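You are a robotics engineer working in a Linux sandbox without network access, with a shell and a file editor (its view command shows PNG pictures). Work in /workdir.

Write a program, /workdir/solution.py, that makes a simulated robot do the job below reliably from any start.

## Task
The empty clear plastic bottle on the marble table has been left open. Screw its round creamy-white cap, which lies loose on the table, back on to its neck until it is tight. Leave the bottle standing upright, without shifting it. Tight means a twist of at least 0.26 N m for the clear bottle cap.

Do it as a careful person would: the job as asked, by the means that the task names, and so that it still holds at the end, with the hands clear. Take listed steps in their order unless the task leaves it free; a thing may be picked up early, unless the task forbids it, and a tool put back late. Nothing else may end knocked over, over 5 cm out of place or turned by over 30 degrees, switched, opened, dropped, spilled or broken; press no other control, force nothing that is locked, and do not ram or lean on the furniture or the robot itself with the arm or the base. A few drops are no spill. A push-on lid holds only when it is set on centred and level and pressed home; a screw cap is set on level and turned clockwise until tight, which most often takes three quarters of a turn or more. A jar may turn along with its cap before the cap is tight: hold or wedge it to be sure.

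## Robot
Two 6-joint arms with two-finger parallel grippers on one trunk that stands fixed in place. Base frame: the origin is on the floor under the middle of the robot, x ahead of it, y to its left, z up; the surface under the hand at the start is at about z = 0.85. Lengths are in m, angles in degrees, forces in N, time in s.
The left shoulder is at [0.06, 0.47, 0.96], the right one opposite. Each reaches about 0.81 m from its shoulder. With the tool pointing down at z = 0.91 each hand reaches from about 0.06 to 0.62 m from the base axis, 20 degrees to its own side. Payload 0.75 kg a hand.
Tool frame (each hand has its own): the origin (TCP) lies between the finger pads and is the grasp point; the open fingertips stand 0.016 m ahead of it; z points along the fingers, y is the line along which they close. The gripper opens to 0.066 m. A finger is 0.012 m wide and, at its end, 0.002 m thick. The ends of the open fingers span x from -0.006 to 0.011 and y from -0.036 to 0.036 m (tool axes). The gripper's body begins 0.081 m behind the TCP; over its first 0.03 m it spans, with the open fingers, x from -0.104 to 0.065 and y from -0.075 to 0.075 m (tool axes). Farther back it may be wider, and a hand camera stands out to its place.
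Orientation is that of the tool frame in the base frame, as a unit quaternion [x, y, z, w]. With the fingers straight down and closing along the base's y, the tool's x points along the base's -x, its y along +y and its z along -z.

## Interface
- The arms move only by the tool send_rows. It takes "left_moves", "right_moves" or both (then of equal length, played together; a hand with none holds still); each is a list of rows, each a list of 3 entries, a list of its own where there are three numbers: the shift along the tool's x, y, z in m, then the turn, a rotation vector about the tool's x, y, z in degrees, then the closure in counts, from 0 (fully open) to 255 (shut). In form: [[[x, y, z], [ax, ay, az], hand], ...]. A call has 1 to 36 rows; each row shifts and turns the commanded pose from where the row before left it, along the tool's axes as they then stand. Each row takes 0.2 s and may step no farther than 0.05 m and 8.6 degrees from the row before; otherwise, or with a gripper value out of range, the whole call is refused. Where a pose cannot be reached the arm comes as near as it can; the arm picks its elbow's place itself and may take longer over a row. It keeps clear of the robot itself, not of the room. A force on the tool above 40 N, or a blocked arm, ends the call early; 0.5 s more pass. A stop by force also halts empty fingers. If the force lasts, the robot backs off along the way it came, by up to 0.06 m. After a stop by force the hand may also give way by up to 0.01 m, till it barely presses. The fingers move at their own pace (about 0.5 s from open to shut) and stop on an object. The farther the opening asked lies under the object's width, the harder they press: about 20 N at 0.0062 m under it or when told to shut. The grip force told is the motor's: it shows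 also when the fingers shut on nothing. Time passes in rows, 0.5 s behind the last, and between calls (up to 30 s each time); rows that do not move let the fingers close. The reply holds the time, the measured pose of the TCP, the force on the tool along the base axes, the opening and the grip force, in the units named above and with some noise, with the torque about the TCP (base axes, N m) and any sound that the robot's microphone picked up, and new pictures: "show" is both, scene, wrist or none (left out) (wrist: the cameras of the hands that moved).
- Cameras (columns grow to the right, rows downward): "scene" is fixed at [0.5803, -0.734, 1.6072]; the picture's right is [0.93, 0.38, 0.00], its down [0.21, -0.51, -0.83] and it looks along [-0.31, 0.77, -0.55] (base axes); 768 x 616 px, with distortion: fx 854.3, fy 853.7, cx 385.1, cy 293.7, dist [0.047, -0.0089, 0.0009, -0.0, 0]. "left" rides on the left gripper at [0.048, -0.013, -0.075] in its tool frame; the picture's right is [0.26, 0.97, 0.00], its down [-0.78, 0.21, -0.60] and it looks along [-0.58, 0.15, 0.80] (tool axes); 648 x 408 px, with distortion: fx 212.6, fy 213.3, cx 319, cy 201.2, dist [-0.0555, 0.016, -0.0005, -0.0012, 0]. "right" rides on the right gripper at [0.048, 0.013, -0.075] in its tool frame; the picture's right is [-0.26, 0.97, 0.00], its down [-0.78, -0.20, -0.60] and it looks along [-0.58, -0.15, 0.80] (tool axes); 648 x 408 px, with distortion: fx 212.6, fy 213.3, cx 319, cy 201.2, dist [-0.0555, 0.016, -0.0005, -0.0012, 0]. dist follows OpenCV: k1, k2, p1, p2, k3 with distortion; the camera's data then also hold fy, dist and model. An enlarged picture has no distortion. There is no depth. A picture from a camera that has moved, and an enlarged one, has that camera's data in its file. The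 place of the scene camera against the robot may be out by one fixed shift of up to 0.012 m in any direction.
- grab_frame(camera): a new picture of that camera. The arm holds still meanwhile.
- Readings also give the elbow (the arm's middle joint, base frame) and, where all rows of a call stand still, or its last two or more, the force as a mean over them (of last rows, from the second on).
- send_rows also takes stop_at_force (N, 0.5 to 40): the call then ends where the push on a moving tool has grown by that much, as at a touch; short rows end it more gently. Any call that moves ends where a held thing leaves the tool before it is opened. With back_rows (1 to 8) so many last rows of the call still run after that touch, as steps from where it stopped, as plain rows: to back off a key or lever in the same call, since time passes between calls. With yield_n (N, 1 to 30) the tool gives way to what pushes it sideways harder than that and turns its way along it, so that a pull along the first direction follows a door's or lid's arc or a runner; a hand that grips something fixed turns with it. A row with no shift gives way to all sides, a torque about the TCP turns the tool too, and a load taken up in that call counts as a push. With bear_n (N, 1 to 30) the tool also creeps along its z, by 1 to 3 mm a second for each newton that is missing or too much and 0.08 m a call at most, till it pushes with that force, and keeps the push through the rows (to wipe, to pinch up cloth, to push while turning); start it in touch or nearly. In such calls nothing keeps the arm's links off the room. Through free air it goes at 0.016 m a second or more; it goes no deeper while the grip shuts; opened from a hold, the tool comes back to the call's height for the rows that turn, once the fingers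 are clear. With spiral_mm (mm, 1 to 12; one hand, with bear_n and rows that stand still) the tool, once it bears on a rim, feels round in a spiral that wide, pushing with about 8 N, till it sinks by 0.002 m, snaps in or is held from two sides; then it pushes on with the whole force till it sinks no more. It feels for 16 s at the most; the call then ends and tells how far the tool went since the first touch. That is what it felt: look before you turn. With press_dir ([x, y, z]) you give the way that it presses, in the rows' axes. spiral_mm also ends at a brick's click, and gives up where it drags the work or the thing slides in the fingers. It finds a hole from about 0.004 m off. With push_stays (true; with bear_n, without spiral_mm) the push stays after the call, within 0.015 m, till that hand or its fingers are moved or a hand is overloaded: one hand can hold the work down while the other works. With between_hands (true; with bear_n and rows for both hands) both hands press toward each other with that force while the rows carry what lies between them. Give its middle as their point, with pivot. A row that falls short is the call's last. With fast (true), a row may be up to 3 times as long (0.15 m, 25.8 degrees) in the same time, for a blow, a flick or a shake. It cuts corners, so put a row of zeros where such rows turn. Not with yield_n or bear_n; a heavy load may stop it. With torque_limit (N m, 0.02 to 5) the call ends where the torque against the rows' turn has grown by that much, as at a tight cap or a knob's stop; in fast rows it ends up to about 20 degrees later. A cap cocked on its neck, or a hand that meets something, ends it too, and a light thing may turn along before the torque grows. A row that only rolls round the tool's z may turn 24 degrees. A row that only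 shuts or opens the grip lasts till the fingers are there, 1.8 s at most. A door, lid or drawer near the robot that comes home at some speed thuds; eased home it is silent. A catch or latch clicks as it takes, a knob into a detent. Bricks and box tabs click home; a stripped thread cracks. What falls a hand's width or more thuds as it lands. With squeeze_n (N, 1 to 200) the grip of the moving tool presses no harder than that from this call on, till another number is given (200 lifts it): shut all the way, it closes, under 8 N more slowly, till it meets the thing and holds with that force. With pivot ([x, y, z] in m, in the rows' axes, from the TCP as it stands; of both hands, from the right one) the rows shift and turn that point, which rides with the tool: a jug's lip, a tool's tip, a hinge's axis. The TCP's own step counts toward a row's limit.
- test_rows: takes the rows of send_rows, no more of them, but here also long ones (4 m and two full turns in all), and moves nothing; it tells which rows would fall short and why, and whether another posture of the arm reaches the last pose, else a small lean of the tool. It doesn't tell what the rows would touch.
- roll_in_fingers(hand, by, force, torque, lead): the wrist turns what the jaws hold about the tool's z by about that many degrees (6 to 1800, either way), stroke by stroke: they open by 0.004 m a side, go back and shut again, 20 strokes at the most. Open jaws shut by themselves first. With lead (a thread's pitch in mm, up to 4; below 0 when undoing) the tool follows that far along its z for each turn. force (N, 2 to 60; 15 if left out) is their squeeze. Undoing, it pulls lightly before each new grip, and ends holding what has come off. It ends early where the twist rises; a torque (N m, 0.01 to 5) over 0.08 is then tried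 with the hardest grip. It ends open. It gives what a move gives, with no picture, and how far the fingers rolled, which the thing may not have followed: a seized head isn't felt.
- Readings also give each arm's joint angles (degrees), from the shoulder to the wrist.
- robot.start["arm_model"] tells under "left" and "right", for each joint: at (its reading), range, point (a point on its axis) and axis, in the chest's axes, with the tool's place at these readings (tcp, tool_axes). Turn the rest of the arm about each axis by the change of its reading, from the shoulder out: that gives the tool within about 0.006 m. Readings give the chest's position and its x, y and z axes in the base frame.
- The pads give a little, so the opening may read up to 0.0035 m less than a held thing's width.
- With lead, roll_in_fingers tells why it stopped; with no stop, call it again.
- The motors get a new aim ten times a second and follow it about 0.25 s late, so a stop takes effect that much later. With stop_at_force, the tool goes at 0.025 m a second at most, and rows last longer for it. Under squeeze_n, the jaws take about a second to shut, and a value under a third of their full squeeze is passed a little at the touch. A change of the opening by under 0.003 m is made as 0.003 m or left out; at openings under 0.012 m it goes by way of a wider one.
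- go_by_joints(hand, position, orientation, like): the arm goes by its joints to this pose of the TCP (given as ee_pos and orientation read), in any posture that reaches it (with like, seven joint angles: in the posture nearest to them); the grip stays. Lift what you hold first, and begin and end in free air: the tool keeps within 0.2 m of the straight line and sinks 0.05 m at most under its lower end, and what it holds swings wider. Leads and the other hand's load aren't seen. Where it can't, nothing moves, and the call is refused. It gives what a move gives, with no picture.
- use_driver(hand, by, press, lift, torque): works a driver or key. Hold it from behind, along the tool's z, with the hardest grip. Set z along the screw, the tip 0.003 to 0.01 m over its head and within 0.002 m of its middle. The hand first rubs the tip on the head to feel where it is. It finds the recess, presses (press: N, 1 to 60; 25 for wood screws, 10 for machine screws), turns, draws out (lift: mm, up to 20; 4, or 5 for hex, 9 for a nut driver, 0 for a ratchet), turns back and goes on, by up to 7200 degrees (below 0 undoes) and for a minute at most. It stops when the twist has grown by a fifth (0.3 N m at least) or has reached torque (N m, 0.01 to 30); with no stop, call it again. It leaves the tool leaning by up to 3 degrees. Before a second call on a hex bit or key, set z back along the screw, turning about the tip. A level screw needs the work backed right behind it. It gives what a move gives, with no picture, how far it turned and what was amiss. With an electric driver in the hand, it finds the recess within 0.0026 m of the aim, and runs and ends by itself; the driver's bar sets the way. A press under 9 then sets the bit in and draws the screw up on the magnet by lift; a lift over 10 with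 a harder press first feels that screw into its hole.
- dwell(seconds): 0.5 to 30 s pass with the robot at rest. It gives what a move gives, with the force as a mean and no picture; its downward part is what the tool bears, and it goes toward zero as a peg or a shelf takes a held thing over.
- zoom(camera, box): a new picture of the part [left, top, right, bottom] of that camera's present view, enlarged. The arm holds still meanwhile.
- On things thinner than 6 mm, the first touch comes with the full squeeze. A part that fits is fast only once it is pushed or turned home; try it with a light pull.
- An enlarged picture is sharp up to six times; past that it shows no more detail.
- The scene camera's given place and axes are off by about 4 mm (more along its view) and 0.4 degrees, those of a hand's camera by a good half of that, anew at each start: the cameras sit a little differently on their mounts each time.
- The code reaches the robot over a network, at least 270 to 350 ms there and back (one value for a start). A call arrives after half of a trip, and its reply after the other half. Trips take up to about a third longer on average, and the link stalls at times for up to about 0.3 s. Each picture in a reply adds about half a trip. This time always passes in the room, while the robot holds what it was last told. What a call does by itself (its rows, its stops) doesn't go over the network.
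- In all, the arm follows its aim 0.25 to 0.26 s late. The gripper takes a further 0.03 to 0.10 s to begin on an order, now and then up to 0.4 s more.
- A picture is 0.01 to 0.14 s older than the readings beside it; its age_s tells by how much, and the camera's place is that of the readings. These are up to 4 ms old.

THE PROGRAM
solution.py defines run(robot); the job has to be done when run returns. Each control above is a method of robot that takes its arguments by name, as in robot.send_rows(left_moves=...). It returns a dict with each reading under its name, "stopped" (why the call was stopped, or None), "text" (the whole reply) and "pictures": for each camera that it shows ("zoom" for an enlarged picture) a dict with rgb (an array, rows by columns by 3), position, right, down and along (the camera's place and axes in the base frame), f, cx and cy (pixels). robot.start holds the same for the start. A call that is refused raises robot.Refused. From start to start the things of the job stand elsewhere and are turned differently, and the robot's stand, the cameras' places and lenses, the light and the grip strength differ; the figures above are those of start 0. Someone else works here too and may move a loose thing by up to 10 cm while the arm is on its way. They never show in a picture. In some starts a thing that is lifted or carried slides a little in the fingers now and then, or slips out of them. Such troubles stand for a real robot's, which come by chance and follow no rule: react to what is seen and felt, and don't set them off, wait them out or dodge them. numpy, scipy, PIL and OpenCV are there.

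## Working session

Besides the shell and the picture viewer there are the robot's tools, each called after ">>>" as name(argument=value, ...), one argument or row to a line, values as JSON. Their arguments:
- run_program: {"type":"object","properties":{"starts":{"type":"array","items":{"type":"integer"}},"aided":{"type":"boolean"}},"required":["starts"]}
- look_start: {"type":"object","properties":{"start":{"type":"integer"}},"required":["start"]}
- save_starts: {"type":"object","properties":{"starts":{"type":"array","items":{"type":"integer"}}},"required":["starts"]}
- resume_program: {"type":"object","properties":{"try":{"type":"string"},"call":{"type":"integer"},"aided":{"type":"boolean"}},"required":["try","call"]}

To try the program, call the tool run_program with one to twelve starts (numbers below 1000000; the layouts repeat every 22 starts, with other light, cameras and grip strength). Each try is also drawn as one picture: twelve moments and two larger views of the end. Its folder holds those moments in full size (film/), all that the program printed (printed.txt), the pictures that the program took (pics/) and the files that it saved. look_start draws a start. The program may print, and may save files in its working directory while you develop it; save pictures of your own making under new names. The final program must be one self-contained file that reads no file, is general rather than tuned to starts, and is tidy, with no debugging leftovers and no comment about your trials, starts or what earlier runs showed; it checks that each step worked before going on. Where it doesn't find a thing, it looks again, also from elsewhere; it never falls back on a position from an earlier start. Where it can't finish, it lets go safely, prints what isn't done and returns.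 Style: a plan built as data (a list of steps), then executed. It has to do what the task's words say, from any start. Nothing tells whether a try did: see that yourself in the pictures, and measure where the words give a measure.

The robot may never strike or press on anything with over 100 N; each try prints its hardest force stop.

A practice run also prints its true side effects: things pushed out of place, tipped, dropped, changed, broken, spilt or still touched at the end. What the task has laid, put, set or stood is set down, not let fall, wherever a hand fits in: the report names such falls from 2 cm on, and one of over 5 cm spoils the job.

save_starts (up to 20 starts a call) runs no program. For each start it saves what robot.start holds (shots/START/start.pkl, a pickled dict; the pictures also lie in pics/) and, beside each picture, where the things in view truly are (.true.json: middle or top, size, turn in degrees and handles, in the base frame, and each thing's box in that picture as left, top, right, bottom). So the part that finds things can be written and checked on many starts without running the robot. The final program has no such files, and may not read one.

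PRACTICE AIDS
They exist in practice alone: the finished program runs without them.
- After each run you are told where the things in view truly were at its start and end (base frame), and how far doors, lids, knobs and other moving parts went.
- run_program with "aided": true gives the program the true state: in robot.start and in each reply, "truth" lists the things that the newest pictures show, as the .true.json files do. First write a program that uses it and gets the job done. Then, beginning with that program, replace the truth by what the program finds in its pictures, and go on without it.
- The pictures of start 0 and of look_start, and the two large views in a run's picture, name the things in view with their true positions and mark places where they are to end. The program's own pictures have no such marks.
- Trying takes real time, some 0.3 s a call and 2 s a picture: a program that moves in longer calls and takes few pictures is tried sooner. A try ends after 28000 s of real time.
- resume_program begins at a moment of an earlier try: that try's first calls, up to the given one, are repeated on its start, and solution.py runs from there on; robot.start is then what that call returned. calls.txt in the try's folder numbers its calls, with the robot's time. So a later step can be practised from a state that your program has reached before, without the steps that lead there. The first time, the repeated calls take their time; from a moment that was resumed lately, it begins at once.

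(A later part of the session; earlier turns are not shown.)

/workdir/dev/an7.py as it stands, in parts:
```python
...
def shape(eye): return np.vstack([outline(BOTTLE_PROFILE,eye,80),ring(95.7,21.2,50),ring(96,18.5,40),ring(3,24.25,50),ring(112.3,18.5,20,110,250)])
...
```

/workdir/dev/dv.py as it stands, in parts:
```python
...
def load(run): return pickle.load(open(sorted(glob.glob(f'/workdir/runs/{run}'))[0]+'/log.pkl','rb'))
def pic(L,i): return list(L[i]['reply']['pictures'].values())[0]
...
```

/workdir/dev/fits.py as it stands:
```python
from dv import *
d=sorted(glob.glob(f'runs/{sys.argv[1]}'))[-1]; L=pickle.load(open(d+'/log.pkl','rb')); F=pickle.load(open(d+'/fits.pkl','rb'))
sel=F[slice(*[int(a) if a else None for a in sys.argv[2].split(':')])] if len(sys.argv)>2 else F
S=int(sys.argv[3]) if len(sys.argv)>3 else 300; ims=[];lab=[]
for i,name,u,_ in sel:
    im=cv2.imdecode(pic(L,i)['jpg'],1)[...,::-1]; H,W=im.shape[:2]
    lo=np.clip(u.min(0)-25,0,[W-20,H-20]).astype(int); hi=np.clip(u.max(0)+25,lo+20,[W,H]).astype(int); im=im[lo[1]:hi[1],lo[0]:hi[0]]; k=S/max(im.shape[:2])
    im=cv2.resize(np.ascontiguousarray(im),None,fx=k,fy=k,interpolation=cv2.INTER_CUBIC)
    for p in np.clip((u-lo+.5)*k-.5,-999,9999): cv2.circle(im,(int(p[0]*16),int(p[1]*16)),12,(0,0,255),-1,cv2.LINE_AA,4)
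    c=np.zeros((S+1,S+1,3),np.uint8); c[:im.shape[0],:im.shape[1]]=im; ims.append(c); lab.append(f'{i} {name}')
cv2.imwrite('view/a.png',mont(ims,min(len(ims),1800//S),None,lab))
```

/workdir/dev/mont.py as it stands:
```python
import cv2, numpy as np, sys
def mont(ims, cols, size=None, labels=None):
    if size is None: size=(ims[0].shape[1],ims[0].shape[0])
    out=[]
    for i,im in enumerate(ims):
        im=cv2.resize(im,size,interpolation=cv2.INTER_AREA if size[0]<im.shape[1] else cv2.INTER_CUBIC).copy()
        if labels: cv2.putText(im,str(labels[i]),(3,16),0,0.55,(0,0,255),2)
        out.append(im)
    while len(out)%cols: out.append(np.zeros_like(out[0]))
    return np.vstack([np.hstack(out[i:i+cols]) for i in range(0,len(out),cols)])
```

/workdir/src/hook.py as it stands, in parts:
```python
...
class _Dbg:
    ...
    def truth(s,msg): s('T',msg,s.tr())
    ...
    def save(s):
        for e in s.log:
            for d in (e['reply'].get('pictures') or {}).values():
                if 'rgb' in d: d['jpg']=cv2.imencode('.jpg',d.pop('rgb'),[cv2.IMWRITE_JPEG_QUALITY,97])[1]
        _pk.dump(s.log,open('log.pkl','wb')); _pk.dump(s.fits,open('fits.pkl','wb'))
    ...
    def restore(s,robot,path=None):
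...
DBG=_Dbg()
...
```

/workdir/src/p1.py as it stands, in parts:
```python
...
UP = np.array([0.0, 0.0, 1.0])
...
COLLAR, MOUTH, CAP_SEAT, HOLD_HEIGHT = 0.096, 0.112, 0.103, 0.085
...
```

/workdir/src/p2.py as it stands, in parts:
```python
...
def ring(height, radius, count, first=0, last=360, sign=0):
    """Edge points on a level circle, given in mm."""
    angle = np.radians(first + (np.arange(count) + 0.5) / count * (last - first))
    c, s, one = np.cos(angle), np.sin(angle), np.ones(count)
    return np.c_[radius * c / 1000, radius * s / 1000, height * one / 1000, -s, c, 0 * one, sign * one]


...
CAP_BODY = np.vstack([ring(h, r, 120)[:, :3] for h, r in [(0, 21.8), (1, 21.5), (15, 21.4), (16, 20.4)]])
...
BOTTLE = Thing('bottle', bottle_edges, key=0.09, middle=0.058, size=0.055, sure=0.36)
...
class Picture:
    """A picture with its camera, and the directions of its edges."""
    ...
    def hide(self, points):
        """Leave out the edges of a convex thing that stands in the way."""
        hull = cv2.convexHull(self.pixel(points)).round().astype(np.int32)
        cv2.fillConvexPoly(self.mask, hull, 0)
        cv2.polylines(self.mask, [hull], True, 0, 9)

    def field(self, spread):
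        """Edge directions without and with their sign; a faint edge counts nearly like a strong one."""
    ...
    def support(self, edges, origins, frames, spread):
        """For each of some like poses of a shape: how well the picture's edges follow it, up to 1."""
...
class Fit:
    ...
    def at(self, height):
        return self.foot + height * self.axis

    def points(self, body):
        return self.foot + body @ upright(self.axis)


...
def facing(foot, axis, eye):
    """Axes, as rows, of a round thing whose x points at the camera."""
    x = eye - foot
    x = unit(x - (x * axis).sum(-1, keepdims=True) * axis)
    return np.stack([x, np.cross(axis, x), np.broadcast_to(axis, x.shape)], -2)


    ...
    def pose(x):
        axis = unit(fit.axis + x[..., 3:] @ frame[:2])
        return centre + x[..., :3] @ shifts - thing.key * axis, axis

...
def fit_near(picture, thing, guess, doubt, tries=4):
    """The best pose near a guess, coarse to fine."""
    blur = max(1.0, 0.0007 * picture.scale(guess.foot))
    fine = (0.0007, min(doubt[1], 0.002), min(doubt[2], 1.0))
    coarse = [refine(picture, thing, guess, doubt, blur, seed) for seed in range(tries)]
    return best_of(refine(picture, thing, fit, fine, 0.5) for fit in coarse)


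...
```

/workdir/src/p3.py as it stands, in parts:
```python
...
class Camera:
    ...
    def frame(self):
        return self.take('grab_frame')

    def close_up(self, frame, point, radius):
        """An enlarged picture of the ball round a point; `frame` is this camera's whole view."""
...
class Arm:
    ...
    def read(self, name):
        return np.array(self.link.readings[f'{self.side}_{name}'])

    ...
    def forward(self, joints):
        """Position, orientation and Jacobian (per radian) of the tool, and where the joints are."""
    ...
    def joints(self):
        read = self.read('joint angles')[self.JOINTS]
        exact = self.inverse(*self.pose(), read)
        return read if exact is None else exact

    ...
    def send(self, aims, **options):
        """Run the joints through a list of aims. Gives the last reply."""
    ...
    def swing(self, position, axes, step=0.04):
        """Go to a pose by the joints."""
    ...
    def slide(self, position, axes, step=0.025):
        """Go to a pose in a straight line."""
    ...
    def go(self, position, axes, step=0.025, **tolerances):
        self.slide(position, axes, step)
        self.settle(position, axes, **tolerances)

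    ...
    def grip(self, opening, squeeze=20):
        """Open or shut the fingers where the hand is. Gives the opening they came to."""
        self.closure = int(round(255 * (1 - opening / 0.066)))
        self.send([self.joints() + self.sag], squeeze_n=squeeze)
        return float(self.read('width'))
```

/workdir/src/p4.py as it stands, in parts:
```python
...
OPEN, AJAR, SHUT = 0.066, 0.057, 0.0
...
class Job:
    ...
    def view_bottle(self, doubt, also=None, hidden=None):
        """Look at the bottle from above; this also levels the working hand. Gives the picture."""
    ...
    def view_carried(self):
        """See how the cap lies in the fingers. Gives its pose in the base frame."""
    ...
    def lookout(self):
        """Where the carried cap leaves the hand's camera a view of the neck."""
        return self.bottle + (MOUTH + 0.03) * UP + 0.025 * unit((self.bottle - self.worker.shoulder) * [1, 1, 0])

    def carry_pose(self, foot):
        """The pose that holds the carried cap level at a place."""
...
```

```bash
cd /workdir; dev/lg 023_start1 | grep " T \|FAIL\|#" | cut -c1-200;  python dev/fits.py 023_start1 2:14 450
```

```text
[82] T hover off [-2.2 1.7 4. ] s0.25 tilt [ 2.9 -1.9] Fz -2.3 tle[0.266, -0.023, 0.906] y-10.0 t0 cap[0.263, -0.023, 0.974] y-71.0 t2
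[89] T hov (0, 0) off [-1. -0.9 1.8] s0.24 tilt [ 2.4 -2.1] Fz -3.9 tle[0.266, -0.023, 0.906] y-10.0 t0 cap[0.265, -0.024, 0.972] y-71.0 t2
[94] T dwn (0, 0) off [ 0.3 -0.3 -0.5] s0.24 tilt [ 2.4 -3. ] Fz 7.9 tle[0.266, -0.023, 0.906] y-10.0 t0 cap[0.265, -0.024, 0.97] y-71.0 t1
[103] T hov (0, 0) off [-0.8 -0.4 2.9] s0.24 tilt [ 1.8 -1.7] Fz -4.9 tle[0.266, -0.023, 0.906] y-10.0 t0 cap[0.266, -0.025, 0.973] y-71.0 t1
[108] T dwn (0, 0) off [ 0.6 -0.3 -4.9] s0.21 tilt [ 2.7 -1.2] Fz 4.7 tle[0.266, -0.023, 0.906] y-10.0 t0 cap[0.265, -0.024, 0.965] y-71.0 t1
[121] T hov (1, 0) off [-0.6 -0.9 4.4] s0.23 tilt [ 1.4 -2.1] Fz 4.2 tle[0.266, -0.023, 0.906] y-10.0 t0 cap[0.266, -0.025, 0.974] y-70.0 t1
[126] T dwn (1, 0) off [ 0.7 -0.2 -3.9] s0.23 tilt [ 2.3 -1.9] Fz 5.9 tle[0.266, -0.023, 0.906] y-10.0 t0 cap[0.266, -0.025, 0.966] y-71.0 t1
[137] T hov (-1, 0) off [-0.6 -0.6 3.4] s0.20 tilt [ 3.1 -1.9] Fz -3.1 tle[0.266, -0.023, 0.906] y-10.0 t0 cap[0.265, -0.025, 0.973] y-70.0 t1
[142] T dwn (-1, 0) off [ 0.3 0.4 -4.6] s0.22 tilt [ 2.9 -2.6] Fz 1.7 tle[0.266, -0.023, 0.906] y-10.0 t0 cap[0.265, -0.024, 0.966] y-70.0 t1
[156] T hov (0, 1) off [-0.8 1. 2.7] s0.24 tilt [ 2.1 -2.5] Fz -6.9 tle[0.266, -0.023, 0.906] y-10.0 t0 cap[0.266, -0.024, 0.974] y-71.0 t1
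[161] T dwn (0, 1) off [ 0.5 -0.5 -5.1] s0.20 tilt [ 2.4 -1. ] Fz 1.2 tle[0.266, -0.023, 0.906] y-10.0 t0 cap[0.265, -0.024, 0.965] y-71.0 t1
[168] T hov (0, -1) off [-0.3 -1.2 2.3] s0.21 tilt [ 2.3 -2.4] Fz -6.4 tle[0.266, -0.023, 0.906] y-10.0 t0 cap[0.265, -0.025, 0.973] y-71.0 t1
[173] T dwn (0, -1) off [ 0.1 -0.8 -1.7] s0.21 tilt [ 1.9 -1.4] Fz 5.1 tle[0.266, -0.023, 0.906] y-10.0 t0 cap[0.265, -0.025, 0.967] y-70.0 t1
[180] T hov (2, 0) off [ 2.2 -1. 3. ] s0.26 tilt [ 1.9 -2.6] Fz -3.8 tle[0.266, -0.023, 0.906] y-10.0 t0 cap[0.268, -0.025, 0.973] y-71.0 t1
[185] T dwn (2, 0) off [ 2.8 0.4 -0.9] s0.26 tilt [ 1.4 -2.1] Fz 14.8 tle[0.266, -0.023, 0.906] y-10.0 t0 cap[0.267, -0.023, 0.969] y-71.0 t1
[192] T hov (-2, 0) off [-3.2 1. 6.9] s0.22 tilt [ 2.6 -1.2] Fz -7.1 tle[0.266, -0.023, 0.906] y-10.0 t0 cap[0.263, -0.024, 0.973] y-71.0 t1
[197] T dwn (-2, 0) off [-1.8 1.5 -0.6] s0.25 tilt [ 0.9 -1.8] Fz 13.3 tle[0.266, -0.023, 0.906] y-10.0 t0 cap[0.264, -0.023, 0.97] y-71.0 t0
[208] T hov (0, 2) off [-0.8 1.2 0.8] s0.27 tilt [ 2.3 -2.4] Fz 3.9 tle[0.266, -0.023, 0.906] y-10.0 t0 cap[0.265, -0.023, 0.971] y-71.0 t2
[213] T dwn (0, 2) off [ 0.7 -0.7 -5.9] s0.20 tilt [ 2.7 -2. ] Fz 2.1 tle[0.266, -0.023, 0.906] y-10.0 t0 cap[0.266, -0.025, 0.964] y-71.0 t2
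[221] T hov (0, -2) off [-0.1 -2.2 2.3] s0.23 tilt [ 2. -2.4] Fz -7.0 tle[0.266, -0.023, 0.906] y-10.0 t0 cap[0.266, -0.027, 0.973] y-71.0 t1
[226] T dwn (0, -2) off [-1. -0.6 -0.1] s0.23 tilt [ 1.7 -3.5] Fz 9.3 tle[0.266, -0.023, 0.906] y-10.0 t0 cap[0.264, -0.025, 0.97] y-71.0 t1
```

View /workdir/view/a.png

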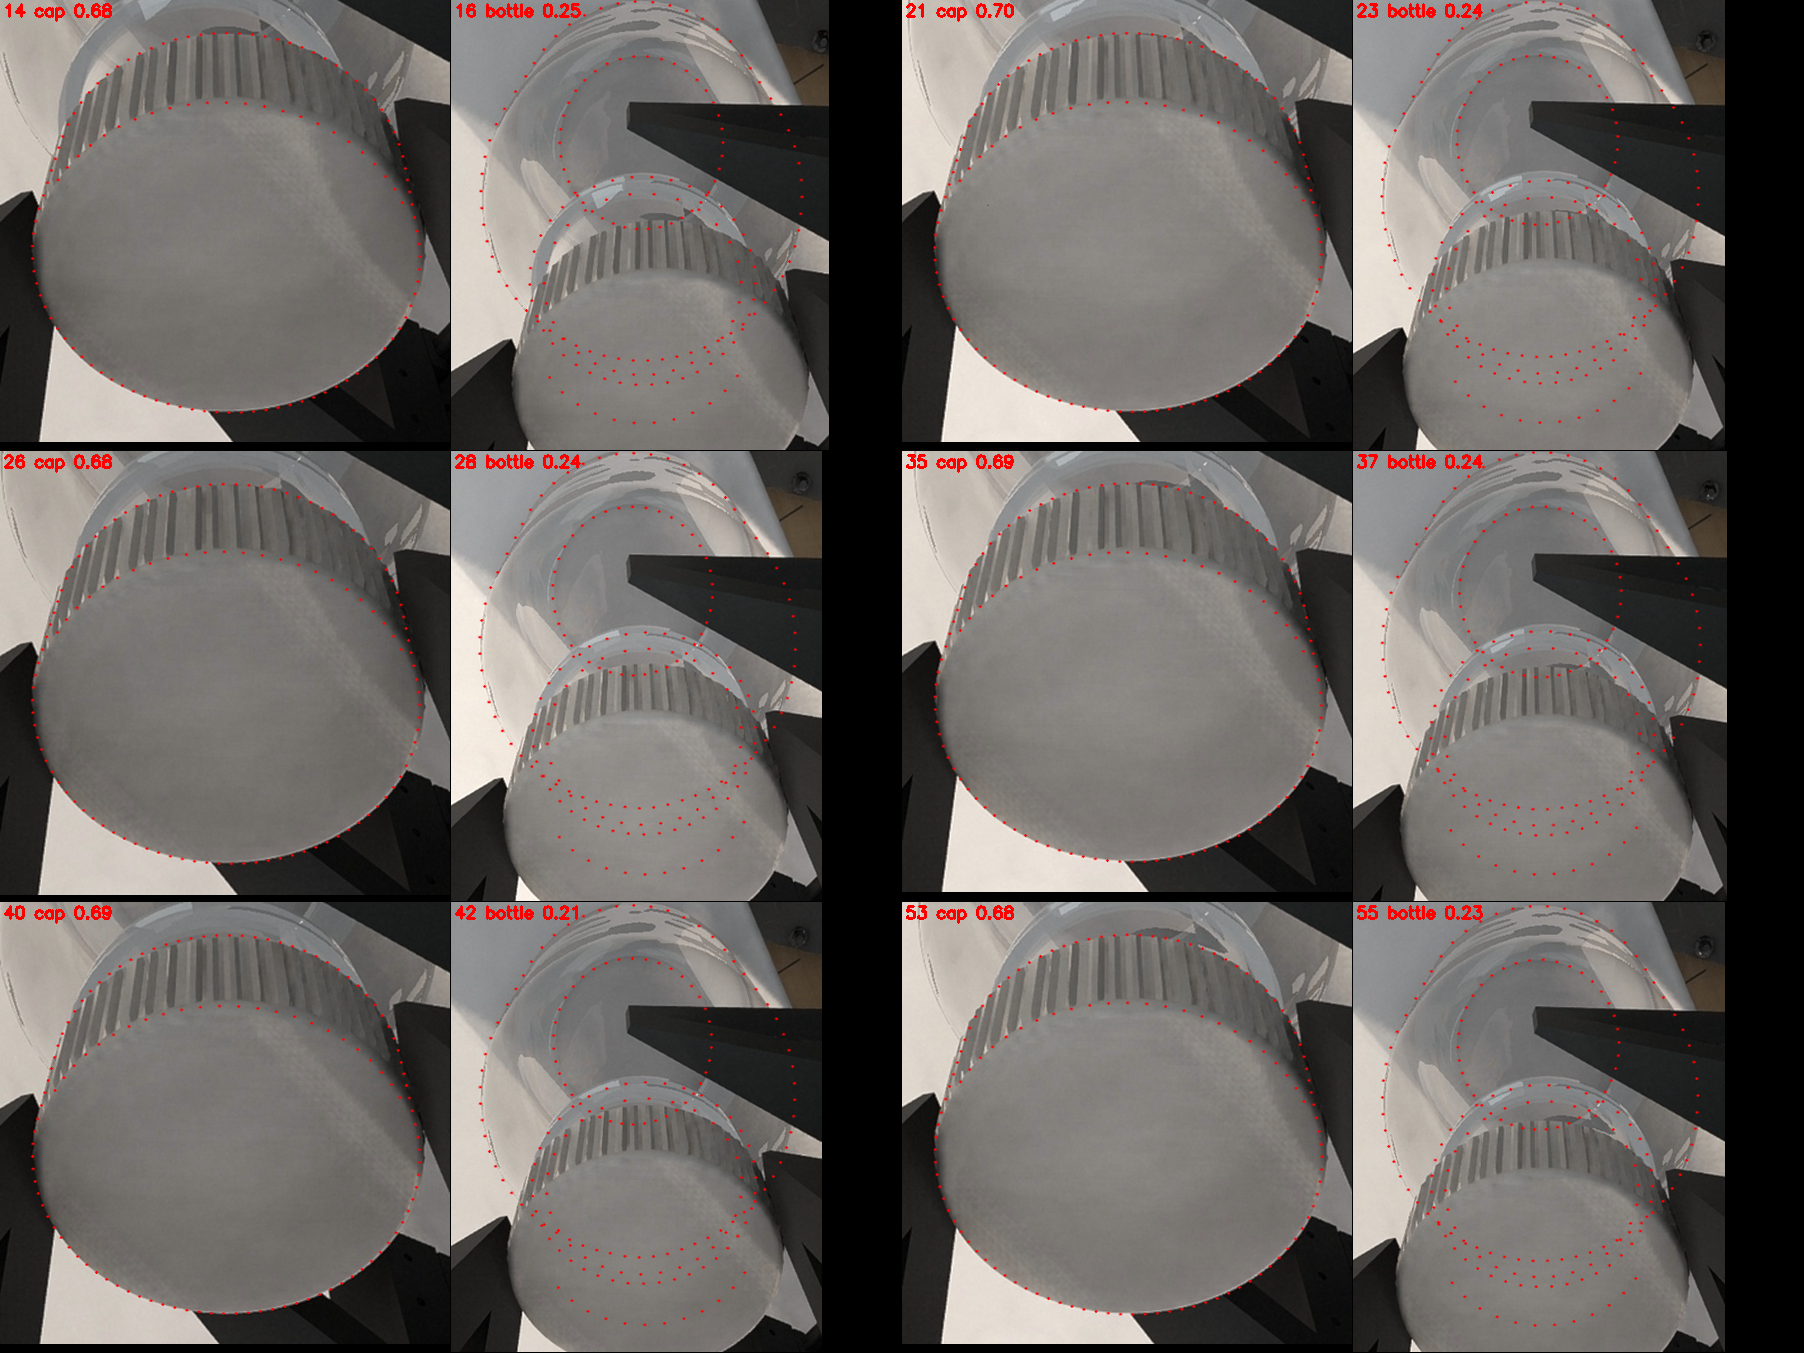

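```bash
cd /workdir; cat > src/x2.py <<'E'
def run(robot):
    job=DBG.restore(robot); arm=job.worker
    def sight(tag):
        cap=job.view_carried()
        p,R=arm.pose(); guess=Fit(job.bottle,UP)
        picture=arm.camera.close_up(arm.camera.frame(),guess.at(0.07),0.05); picture.hide(cap.points(CAP_BODY))
        fit=fit_near(picture,BOTTLE,guess,(0.002,0.001,0.5),tries=6); DBG.fit(picture,BOTTLE,fit,'sight')
        off=cap.foot-fit.at(MOUTH)
        DBG.truth(f'{tag} off {(off*1000).round(1)} s{fit.score:.2f} piv {np.degrees(np.arcsin(job.carried.axis[0])):.1f} Fz {arm.read("contact_force")[2]}')
        return off,fit
    def wiggle(radii):
        J=arm.forward(arm.joints())[2]; W=np.diag([1,1,0,0.02,0.02,0.2]); base=arm.aim.copy(); aims=[]
        for r in radii:
            for a in np.radians(np.arange(0,360,45)):
                st=np.zeros(6); st[arm.NIMBLE]=np.linalg.lstsq((W@J)[:,arm.NIMBLE],np.r_[r*np.cos(a),r*np.sin(a),0,0,0,0],rcond=None)[0]
                aims.append(base+np.degrees(st))
        arm.send(aims+[base]*2)
    try:
        arm.grip(SHUT,squeeze=40)
        arm.swing(*job.carry_pose(job.lookout()))
        job.view_bottle((0.004, 0.004, 1.5), hidden=job.view_carried().points(CAP_BODY))
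        pos,axes=job.carry_pose(job.bottle + (MOUTH + 0.004) * UP)
        arm.go(pos,axes, step=0.01)
        off,fit=sight('hover'); job.bottle=fit.at(0.1)-0.1*UP
        centre=arm.pose()[0]-off
        for k,d in enumerate([(2,0),(-2,0),(0,2),(0,-2)]*2):
            c=centre+np.r_[d,0]/1000
            arm.slide(c+0.008*UP,axes)
            arm.go(c+0.003*UP,axes,across=0.0008,along=0.0015)
            arm.slide(c-0.003*UP,axes,step=0.002)
            off,_=sight(f'dwn {d}')
            if off[2]>-0.002:
                if k<4: wiggle([0.002,0.003,0.004]); sight('   wiggle')
                else: arm.send([arm.aim] * 10, bear_n=4, spiral_mm=3, press_dir=(arm.pose()[1].T @ -UP).tolist()); sight('   spiral')
        arm.slide(centre+0.008*UP,axes)
    except Failed as e: DBG('FAILED',e); print('FAILED',e)
    finally: DBG.save()
E
dev/mk x2
```

```text
1130 solution.py
```

>>> resume_program(
  try="022_start1",
  call=66,
  aided=true,
)

```text
start 1: the program ran to its end; ended at 262 s after 137 calls; force stops 0; side effects: clear bottle is still touched; clear bottle/cap is still touched; picture: runs/024_start1/film.png
truly, at the start (base frame, m): clear bottle middle [0.268, -0.018, 0.906], turned -8.0 degrees; clear bottle cap middle [0.47, -0.04, 0.858], turned -90.0 degrees; scale tare button middle [0.544, 0.015, 0.869], slid to -0.0 (shut 0.0, open 0.002); clean paper cup middle [0.55, 0.25, 0.892], turned -80.0 degrees; steel plate middle [0.583, -0.253, 0.864], turned -90.0 degrees; steel plate middle [0.583, -0.252, 0.86], turned -90.0 degrees; clean paper cup middle [0.54, 0.345, 0.892], turned -125.0 degrees; scale middle [0.63, 0.07, 0.859], turned -90.0 degrees; mint-stained paper cup middle [0.544, -0.416, 0.892], turned -90.0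 degrees; short stirring stick middle [0.55, -0.419, 0.896], turned -3.0 degrees
truly, at the end (base frame, m): clear bottle middle [0.265, -0.024, 0.906], turned -11.0 degrees; clear bottle cap middle [0.265, -0.024, 0.984], turned -78.0 degrees; scale tare button middle [0.544, 0.015, 0.869], slid to -0.0 (shut 0.0, open 0.002); scale middle [0.63, 0.07, 0.859], turned -90.0 degrees; clean paper cup middle [0.55, 0.25, 0.892], turned -80.0 degrees; steel plate middle [0.583, -0.253, 0.864], turned -90.0 degrees; steel plate middle [0.583, -0.252, 0.86], turned -90.0 degrees
truly, parts that move: scale tare button slides from 0 (shut) to 2 (open) mm: -0 at the start, -0 to -0 on the way, -0 at the end
/workdir/runs/022_start1/k6.pkl 0.0
```

>>> resume_program(
  try="022_start4",
  call=62,
  aided=true,
)

```text
start 4: the program ran to its end; ended at 308 s after 138 calls; force stops 0; side effects: clear bottle is still touched; clear bottle/cap is still touched; picture: runs/025_start4/film.png
truly, at the start (base frame, m): clear bottle middle [0.365, 0.073, 0.906], turned 77.0 degrees; clear bottle cap middle [0.47, 0.06, 0.858], turned -90.0 degrees; scale tare button middle [0.544, 0.115, 0.869], slid to -0.0 (shut 0.0, open 0.002); steel plate middle [0.583, -0.153, 0.864], turned -90.0 degrees; clean paper cup middle [0.55, 0.35, 0.892], turned -80.0 degrees; steel plate middle [0.583, -0.152, 0.86], turned -90.0 degrees; clean paper cup middle [0.54, 0.445, 0.892], turned -125.0 degrees; mint-stained paper cup middle [0.545, -0.316, 0.892], turned -90.0 degrees; scale middle [0.63, 0.17, 0.859], turned -90.0 degrees
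truly, at the end (base frame, m): clear bottle middle [0.368, 0.078, 0.906], turned 78.0 degrees; clear bottle cap middle [0.366, 0.078, 0.969], turned -25.0 degrees; scale tare button middle [0.544, 0.115, 0.869], slid to -0.0 (shut 0.0, open 0.002); scale middle [0.63, 0.17, 0.859], turned -90.0 degrees; steel plate middle [0.583, -0.153, 0.864], turned -90.0 degrees; steel plate middle [0.583, -0.152, 0.86], turned -90.0 degrees; clean paper cup middle [0.55, 0.35, 0.892], turned -80.0 degrees; clean paper cup middle [0.54, 0.445, 0.892], turned -125.0 degrees; clean stirring stick middle [0.675, 0.37, 0.855], turned -88.0 degrees; mint-stained paper cup middle [0.545, -0.316, 0.892], turned -90.0 degrees; short stirring stick middle [0.55, -0.319, 0.896], turned -3.0 degrees
truly, parts that move: scale tare button slides from 0 (shut) to 2 (open) mm: -0 at the start, -0 to -0 on the way, -0 at the end
/workdir/runs/022_start4/k6.pkl 0.0
```

```bash
cd /workdir; for r in 024_start1 025_start4; do dev/lg $r | grep " T \|FAIL\|#" | cut -c1-200; done
```

```text
[81] T hover off [-3.5 1.4 3.3] s0.27 piv -2.6 Fz 2.1 tle[0.266, -0.023, 0.906] y-10.0 t0 cap[0.262, -0.023, 0.973] y-77.0 t2
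[92] T dwn (2, 0) off [-0.7 -1. -1.5] s0.23 piv -3.4 Fz 4.9 tle[0.266, -0.023, 0.906] y-10.0 t0 cap[0.265, -0.024, 0.968] y-77.0 t2
[97] T wiggle off [-0.1 -0.6 -4.9] s0.21 piv -2.3 Fz 1.7 tle[0.265, -0.024, 0.906] y-10.0 t0 cap[0.264, -0.025, 0.965] y-77.0 t3
[106] T dwn (-2, 0) off [-0.1 0.4 -1.7] s0.22 piv -3.7 Fz 0.7 tle[0.265, -0.023, 0.906] y-10.0 t0 cap[0.264, -0.024, 0.968] y-77.0 t1
[111] T wiggle off [-0.2 -0.2 -3.5] s0.21 piv -2.5 Fz 1.7 tle[0.265, -0.024, 0.906] y-10.0 t0 cap[0.264, -0.025, 0.966] y-77.0 t2
[126] T dwn (0, 2) off [2.3 3.9 0.1] s0.31 piv -2.5 Fz 4.1 tle[0.265, -0.024, 0.906] y-10.0 t0 cap[0.267, -0.021, 0.97] y-77.0 t1
[131] T wiggle off [ 1.1 3.2 -0.9] s0.27 piv -2.4 Fz 1.5 tle[0.265, -0.024, 0.906] y-10.0 t0 cap[0.266, -0.021, 0.969] y-77.0 t1
[143] T dwn (0, -2) off [ 1.3 -1.4 -0.6] s0.25 piv -2.6 Fz 4.9 tle[0.265, -0.024, 0.906] y-10.0 t0 cap[0.266, -0.026, 0.97] y-77.0 t1
[148] T wiggle off [ 0.3 -0.8 -2.3] s0.23 piv -2.5 Fz 1.7 tle[0.265, -0.024, 0.906] y-10.0 t0 cap[0.265, -0.026, 0.968] y-77.0 t2
[156] T dwn (2, 0) off [ 3. 0.3 -0.1] s0.27 piv -2.6 Fz 10.2 tle[0.265, -0.024, 0.906] y-10.0 t0 cap[0.268, -0.024, 0.97] y-77.0 t1
[157] # send_rows stopped in row 10 (right hand): it sank and bears again, or is held from two sides; the commanded pose is now the measured one ['the right tool went since the first touch: [-0.0031, 
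[161] T spiral off [ 1. 0.5 -5.6] s0.19 piv -1.9 Fz -3.7 tle[0.265, -0.025, 0.906] y-10.0 t0 cap[0.265, -0.025, 0.96] y-77.0 t0
[174] T dwn (-2, 0) off [ 0.5 3.8 -0.1] s0.29 piv -0.6 Fz 10.5 tle[0.265, -0.025, 0.906] y-11.0 t0 cap[0.264, -0.022, 0.97] y-77.0 t1
[175] # send_rows stopped in row 10 (right hand): it sank and bears again, or is held from two sides; the commanded pose is now the measured one ['the right tool went since the first touch: [-0.0008, 
[179] T spiral off [ 0.8 1.2 -11.1] s0.21 piv -2.1 Fz -4.3 tle[0.264, -0.025, 0.906] y-11.0 t0 cap[0.263, -0.026, 0.96] y-77.0 t0
[186] T dwn (0, 2) off [4.1 3.1 0.9] s0.29 piv -2.7 Fz 11.4 tle[0.264, -0.025, 0.906] y-11.0 t0 cap[0.267, -0.022, 0.97] y-78.0 t1
[187] # send_rows stopped in row 10 (right hand): it sank and bears again, or is held from two sides; the commanded pose is now the measured one ['the right tool went since the first touch: [-0.0025, 
[191] T spiral off [ 3.4 1.8 -11. ] s0.20 piv -2.3 Fz -6.1 tle[0.265, -0.024, 0.906] y-11.0 t0 cap[0.265, -0.025, 0.96] y-78.0 t0
[202] T dwn (0, -2) off [ 0.6 -0.5 -3.1] s0.21 piv -2.3 Fz 4.9 tle[0.265, -0.024, 0.906] y-11.0 t0 cap[0.264, -0.026, 0.967] y-78.0 t1
[76] T hover off [-0.3 0. 3.9] s0.25 piv -20.9 Fz -0.4 tle[0.367, 0.076, 0.906] y77.0 t0 cap[0.366, 0.076, 0.974] y-17.0 t3
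[85] T dwn (2, 0) off [ 0.3 -1.6 0.3] s0.24 piv -21.4 Fz 6.3 tle[0.367, 0.076, 0.906] y77.0 t0 cap[0.366, 0.074, 0.969] y-17.0 t3
[90] T wiggle off [ 1. -2.4 -4.7] s0.24 piv -19.1 Fz 4.6 tle[0.368, 0.076, 0.906] y77.0 t0 cap[0.368, 0.074, 0.965] y-23.0 t3
[99] T dwn (-2, 0) off [-2.2 -1.1 1.4] s0.22 piv -19.2 Fz 6.7 tle[0.368, 0.076, 0.906] y77.0 t0 cap[0.365, 0.075, 0.97] y-23.0 t4
[104] T wiggle off [ 0.9 -2.6 1.6] s0.21 piv -19.2 Fz 2.0 tle[0.368, 0.076, 0.906] y77.0 t0 cap[0.367, 0.075, 0.968] y-23.0 t4
[113] T dwn (0, 2) off [ 3.7 -2. -2.6] s0.21 piv -19.4 Fz 1.4 tle[0.368, 0.076, 0.906] y77.0 t0 cap[0.368, 0.076, 0.967] y-23.0 t4
[121] T dwn (0, -2) off [ 1. -4.5 0.4] s0.25 piv -20.7 Fz 7.8 tle[0.368, 0.076, 0.906] y77.0 t0 cap[0.368, 0.072, 0.97] y-24.0 t2
[126] T wiggle off [ 0.8 -5.9 1. ] s0.24 piv -21.7 Fz 6.0 tle[0.368, 0.076, 0.906] y77.0 t0 cap[0.368, 0.071, 0.97] y-24.0 t2
[134] T dwn (2, 0) off [ 4.1 -5.3 0.1] s0.26 piv -21.2 Fz 5.6 tle[0.368, 0.076, 0.906] y77.0 t0 cap[0.371, 0.071, 0.971] y-24.0 t2
[135] # send_rows stopped in row 10 (left hand): it sank and bears again, or is held from two sides; the commanded pose is now the measured one ['the left tool went since the first touch: [-0.001, 0.0
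[139] T spiral off [ 2.3 -1.6 -8.2] s0.19 piv -24.7 Fz 3.6 tle[0.37, 0.076, 0.906] y77.0 t1 cap[0.37, 0.075, 0.96] y-25.0 t1
[154] T dwn (-2, 0) off [ 0.2 -6.6 0.6] s0.23 piv -22.9 Fz 10.1 tle[0.365, 0.079, 0.906] y78.0 t0 cap[0.365, 0.072, 0.97] y-25.0 t1
[155] # send_rows None ['the left tool went since the first touch: [-0.0022, 0.0025, -0.0002]']
[159] T spiral off [-5.3 -2.7 0.4] s0.23 piv -25.2 Fz 8.1 tle[0.368, 0.077, 0.906] y77.0 t0 cap[0.363, 0.074, 0.97] y-27.0 t1
[174] T dwn (0, 2) off [ 1.6 -2.2 0.7] s0.23 piv -24.8 Fz 3.4 tle[0.367, 0.078, 0.906] y77.0 t0 cap[0.369, 0.075, 0.969] y-25.0 t2
[175] # send_rows stopped in row 10 (left hand): it sank and bears again, or is held from two sides; the commanded pose is now the measured one ['the left tool went since the first touch: [-0.0037, 0.
[179] T spiral off [ 0.3 -0.1 -9.2] s0.19 piv -23.9 Fz -2.9 tle[0.367, 0.078, 0.906] y78.0 t1 cap[0.366, 0.078, 0.96] y-25.0 t1
[194] T dwn (0, -2) off [ 3.4 -8.6 0.1] s0.26 piv -22.8 Fz 11.7 tle[0.367, 0.078, 0.906] y78.0 t0 cap[0.369, 0.07, 0.97] y-25.0 t0
[195] # send_rows None ['the left tool went since the first touch: [0.0011, -0.0002, -0.0002]']
[199] T spiral off [ 3.1 -8.3 -0.3] s0.26 piv -24.5 Fz 11.5 tle[0.368, 0.078, 0.906] y78.0 t0 cap[0.37, 0.07, 0.97] y-26.0 t1
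```

```bash
cd /workdir; cat > dev/sights.py <<'E'
from dv import *
d=sorted(glob.glob(f'runs/{sys.argv[1]}'))[-1]; L=pickle.load(open(d+'/log.pkl','rb')); F=pickle.load(open(d+'/fits.pkl','rb'))
F=[f for f in F if f[1].startswith('bottle')]
sel=F[slice(*[int(a) if a else None for a in sys.argv[2].split(':')])]
S=int(sys.argv[3]); ims=[];lab=[]
for i,name,u,_ in sel:
    im=cv2.imdecode(pic(L,i)['jpg'],1)[...,::-1]; H,W=im.shape[:2]
    c=u[64:104]; m=c.mean(0); r=np.ptp(c[:,0])*0.75
    lo=np.clip(m-[r,1.3*r],0,[W-20,H-20]).astype(int); hi=np.clip(m+[r,0.7*r],lo+20,[W,H]).astype(int); im=im[lo[1]:hi[1],lo[0]:hi[0]]; k=S/max(im.shape[:2])
    im=cv2.resize(np.ascontiguousarray(im),None,fx=k,fy=k,interpolation=cv2.INTER_CUBIC)
    im=np.clip((im-im.mean())*2+128,0,255).astype(np.uint8)
    for p in np.clip((u-lo+.5)*k-.5,-999,9999): cv2.circle(im,(int(p[0]*16),int(p[1]*16)),14,(0,0,255),-1,cv2.LINE_AA,4)
    c=np.zeros((S+1,S+1,3),np.uint8); c[:im.shape[0],:im.shape[1]]=im; ims.append(c); lab.append(f'{i} {name}')
cv2.imwrite('view/a.png',mont(ims,min(len(ims),1800//S),None,lab))
E
python dev/sights.py 025_start4 0:9 580
```

```text
(no output)
```

View /workdir/view/a.png

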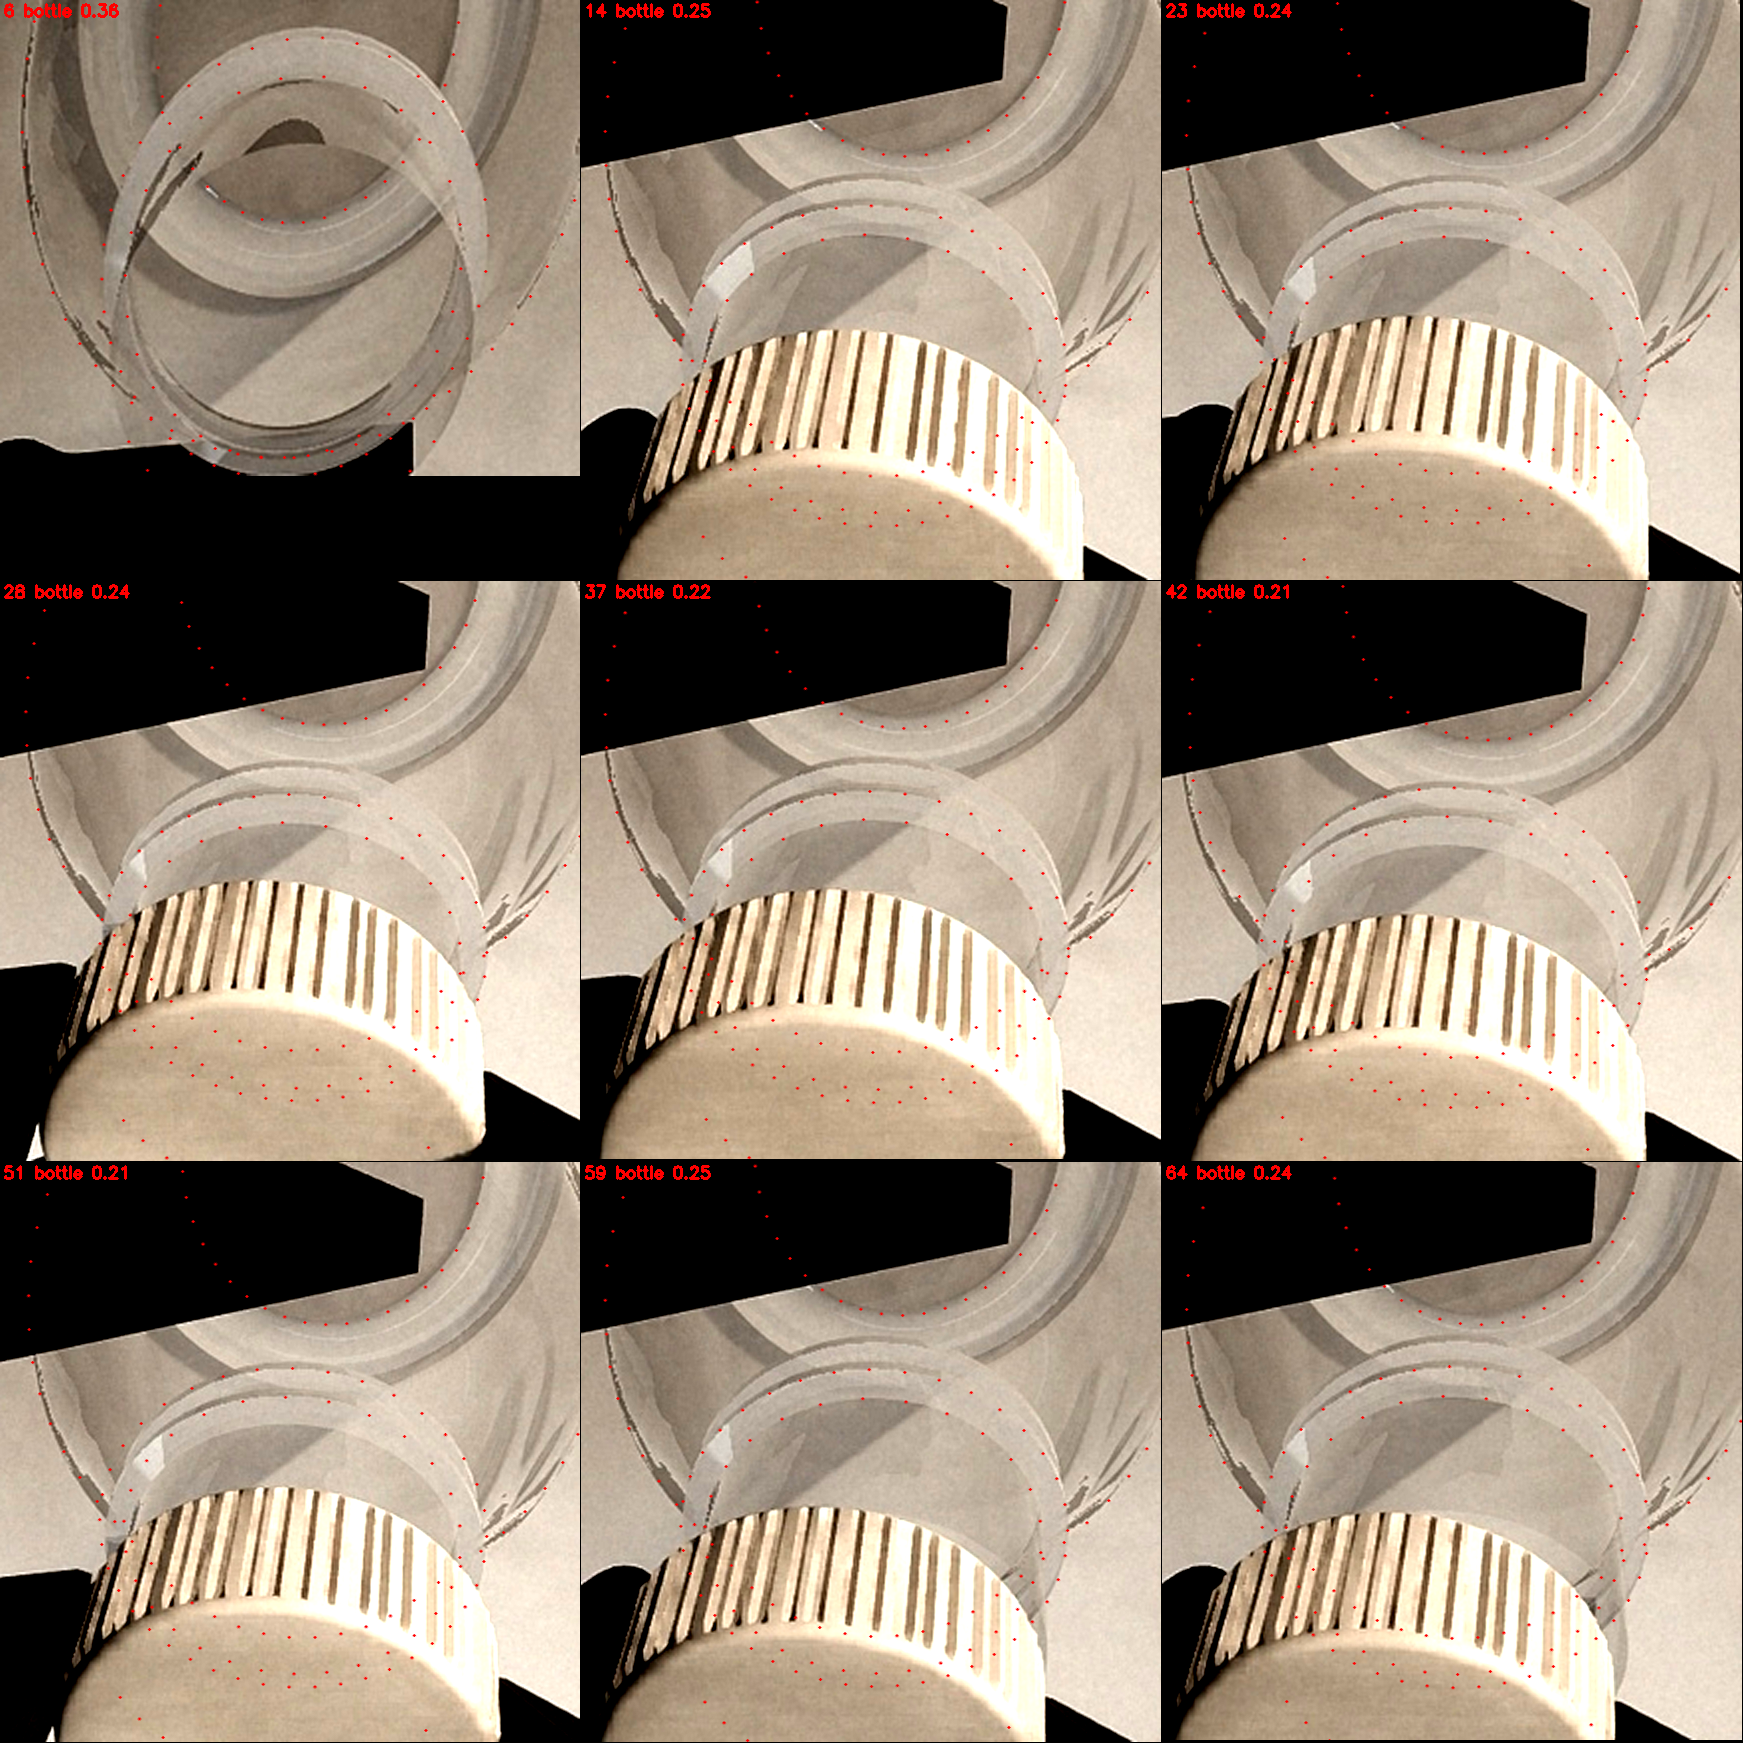

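```bash
cd /workdir; cat dev/ds.py; cat > dev/an15.py <<'E'
from dv import *
exec(open('src/p1.py').read()); exec(open('src/p2.py').read())
def items(pat):
    for d in sorted(glob.glob('runs/'+pat)):
        L=pickle.load(open(d+'/log.pkl','rb')); F=pickle.load(open(d+'/fits.pkl','rb')); cap=None
        for i,name,u,m in F:
            if name.startswith('cap'): cap=(i,m)
            if not name.startswith('bottle') or L[i]['kw']['camera']=='scene': continue
            data=dict(pic(L,i)); data['rgb']=cv2.imdecode(data['jpg'],1)
            p=Picture(data,m['eye'],m['axes']); c=None
            if cap and i-cap[0]==2: c=Fit(cap[1]['foot'],cap[1]['axis']); p.hide(c.points(CAP_BODY))
            yield d,i,p,Fit(m['foot'],m['axis'],float(name.split()[1])),c,L[i]
if __name__=='__main__':
    hs=np.arange(84,116,0.25); rs=np.arange(15,25,0.1); out=[]
    for pat,masked in (('025*',1),('023*',1),('022*',0)):
        acc=np.zeros((2,len(hs),len(rs))); n=0
        for d,i,p,f,c,e in items(pat):
            if masked and (c is None or f.score<0.225) or not masked and (c is not None or f.score<0.5): continue
            Fr=facing(f.foot,f.axis,p.eye); fld=p.field(0.5); n+=1
            for s,(a,b) in enumerate(((-70,70),(110,250))):
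                for k,r in enumerate(rs):
                    acc[s,:,k]+=p.support(ring(0,r,30,a,b),f.foot+hs[:,None]/1000*f.axis,Fr,0.5)
        print(pat,n)
        for s in range(2):
            A=acc[s]/n; im=cv2.applyColorMap(np.clip(A[::-1]*350,0,255).astype(np.uint8),cv2.COLORMAP_JET); out.append(cv2.resize(im,None,fx=3,fy=4,interpolation=cv2.INTER_NEAREST))
            from scipy.ndimage import maximum_filter
            pk=np.argwhere((A==maximum_filter(A,(13,9)))&(A>0.2)); print(' side',s,[(float(hs[a]),round(float(rs[b]),1),round(float(A[a,b]),2)) for a,b in pk])
    cv2.imwrite('view/a.png',np.hstack(out))
E
python dev/an15.py
```

```text
from dv import *
exec(open('/workdir/src/p1.py').read()); exec(open('/workdir/src/p2.py').read())
def views(pat,kind):
    out=[]
    for d in sorted(glob.glob(f'/workdir/runs/{pat}')):
        try: L=pickle.load(open(d+'/log.pkl','rb')); F=pickle.load(open(d+'/fits.pkl','rb'))
        except Exception: continue
        for i,name,u,m in F:
            if name.startswith(kind):
                data=dict(pic(L,i)); data['rgb']=cv2.imdecode(data['jpg'],1)
                out.append(dict(run=d.split('/')[-1],i=i,score=float(name.split()[-1]),data=data,cam=L[i]['kw'].get('camera'),truth=L[i]['truth'],state=L[i]['state'],**m))
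    return out
def show(p,thing,fit,S=300,pad=25):
    F=facing(fit.foot,fit.axis,p.eye); u=p.pixel(fit.foot+thing.edges(F@(p.eye-fit.foot))[:,:3]@F); return showu(p,u,S,pad)
def showu(p,u,S=300,pad=25):
    im=p.data['rgb'][...,::-1]; H,W=im.shape[:2]
    lo=np.clip(u.min(0)-pad,0,[W-20,H-20]).astype(int); hi=np.clip(u.max(0)+pad,lo+20,[W,H]).astype(int); im=im[lo[1]:hi[1],lo[0]:hi[0]]; k=S/max(im.shape[:2])
    im=cv2.resize(np.ascontiguousarray(im),None,fx=k,fy=k,interpolation=cv2.INTER_CUBIC)
    for q in np.clip((u-lo+.5)*k-.5,-999,9999): cv2.circle(im,(int(q[0]*16),int(q[1]*16)),14,(0,0,255),-1,cv2.LINE_AA,4)
    c=np.zeros((S+1,S+1,3),np.uint8); c[:im.shape[0],:im.shape[1]]=im; return c
025* 12
 side 0 [(84.0, 17.3, 0.28), (85.0, 15.9, 0.3), (88.75, 18.0, 0.3), (91.0, 21.0, 0.51), (94.25, 21.2, 0.46), (96.0, 18.5, 0.48)]
 side 1 []
023* 14
 side 0 [(84.0, 18.5, 0.44), (90.0, 18.3, 0.29), (93.0, 20.9, 0.51), (96.25, 18.6, 0.3), (103.5, 21.2, 0.24)]
 side 1 []
022* 62
 side 0 [(90.75, 20.8, 0.73), (96.0, 18.5, 0.57), (111.5, 19.9, 0.27), (112.5, 18.3, 0.39)]
 side 1 [(84.0, 24.7, 0.4), (87.0, 18.9, 0.55), (95.0, 18.2, 0.41), (96.25, 20.8, 0.59), (100.5, 15.6, 0.4), (106.0, 15.4, 0.35), (112.25, 18.6, 0.59)]
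```

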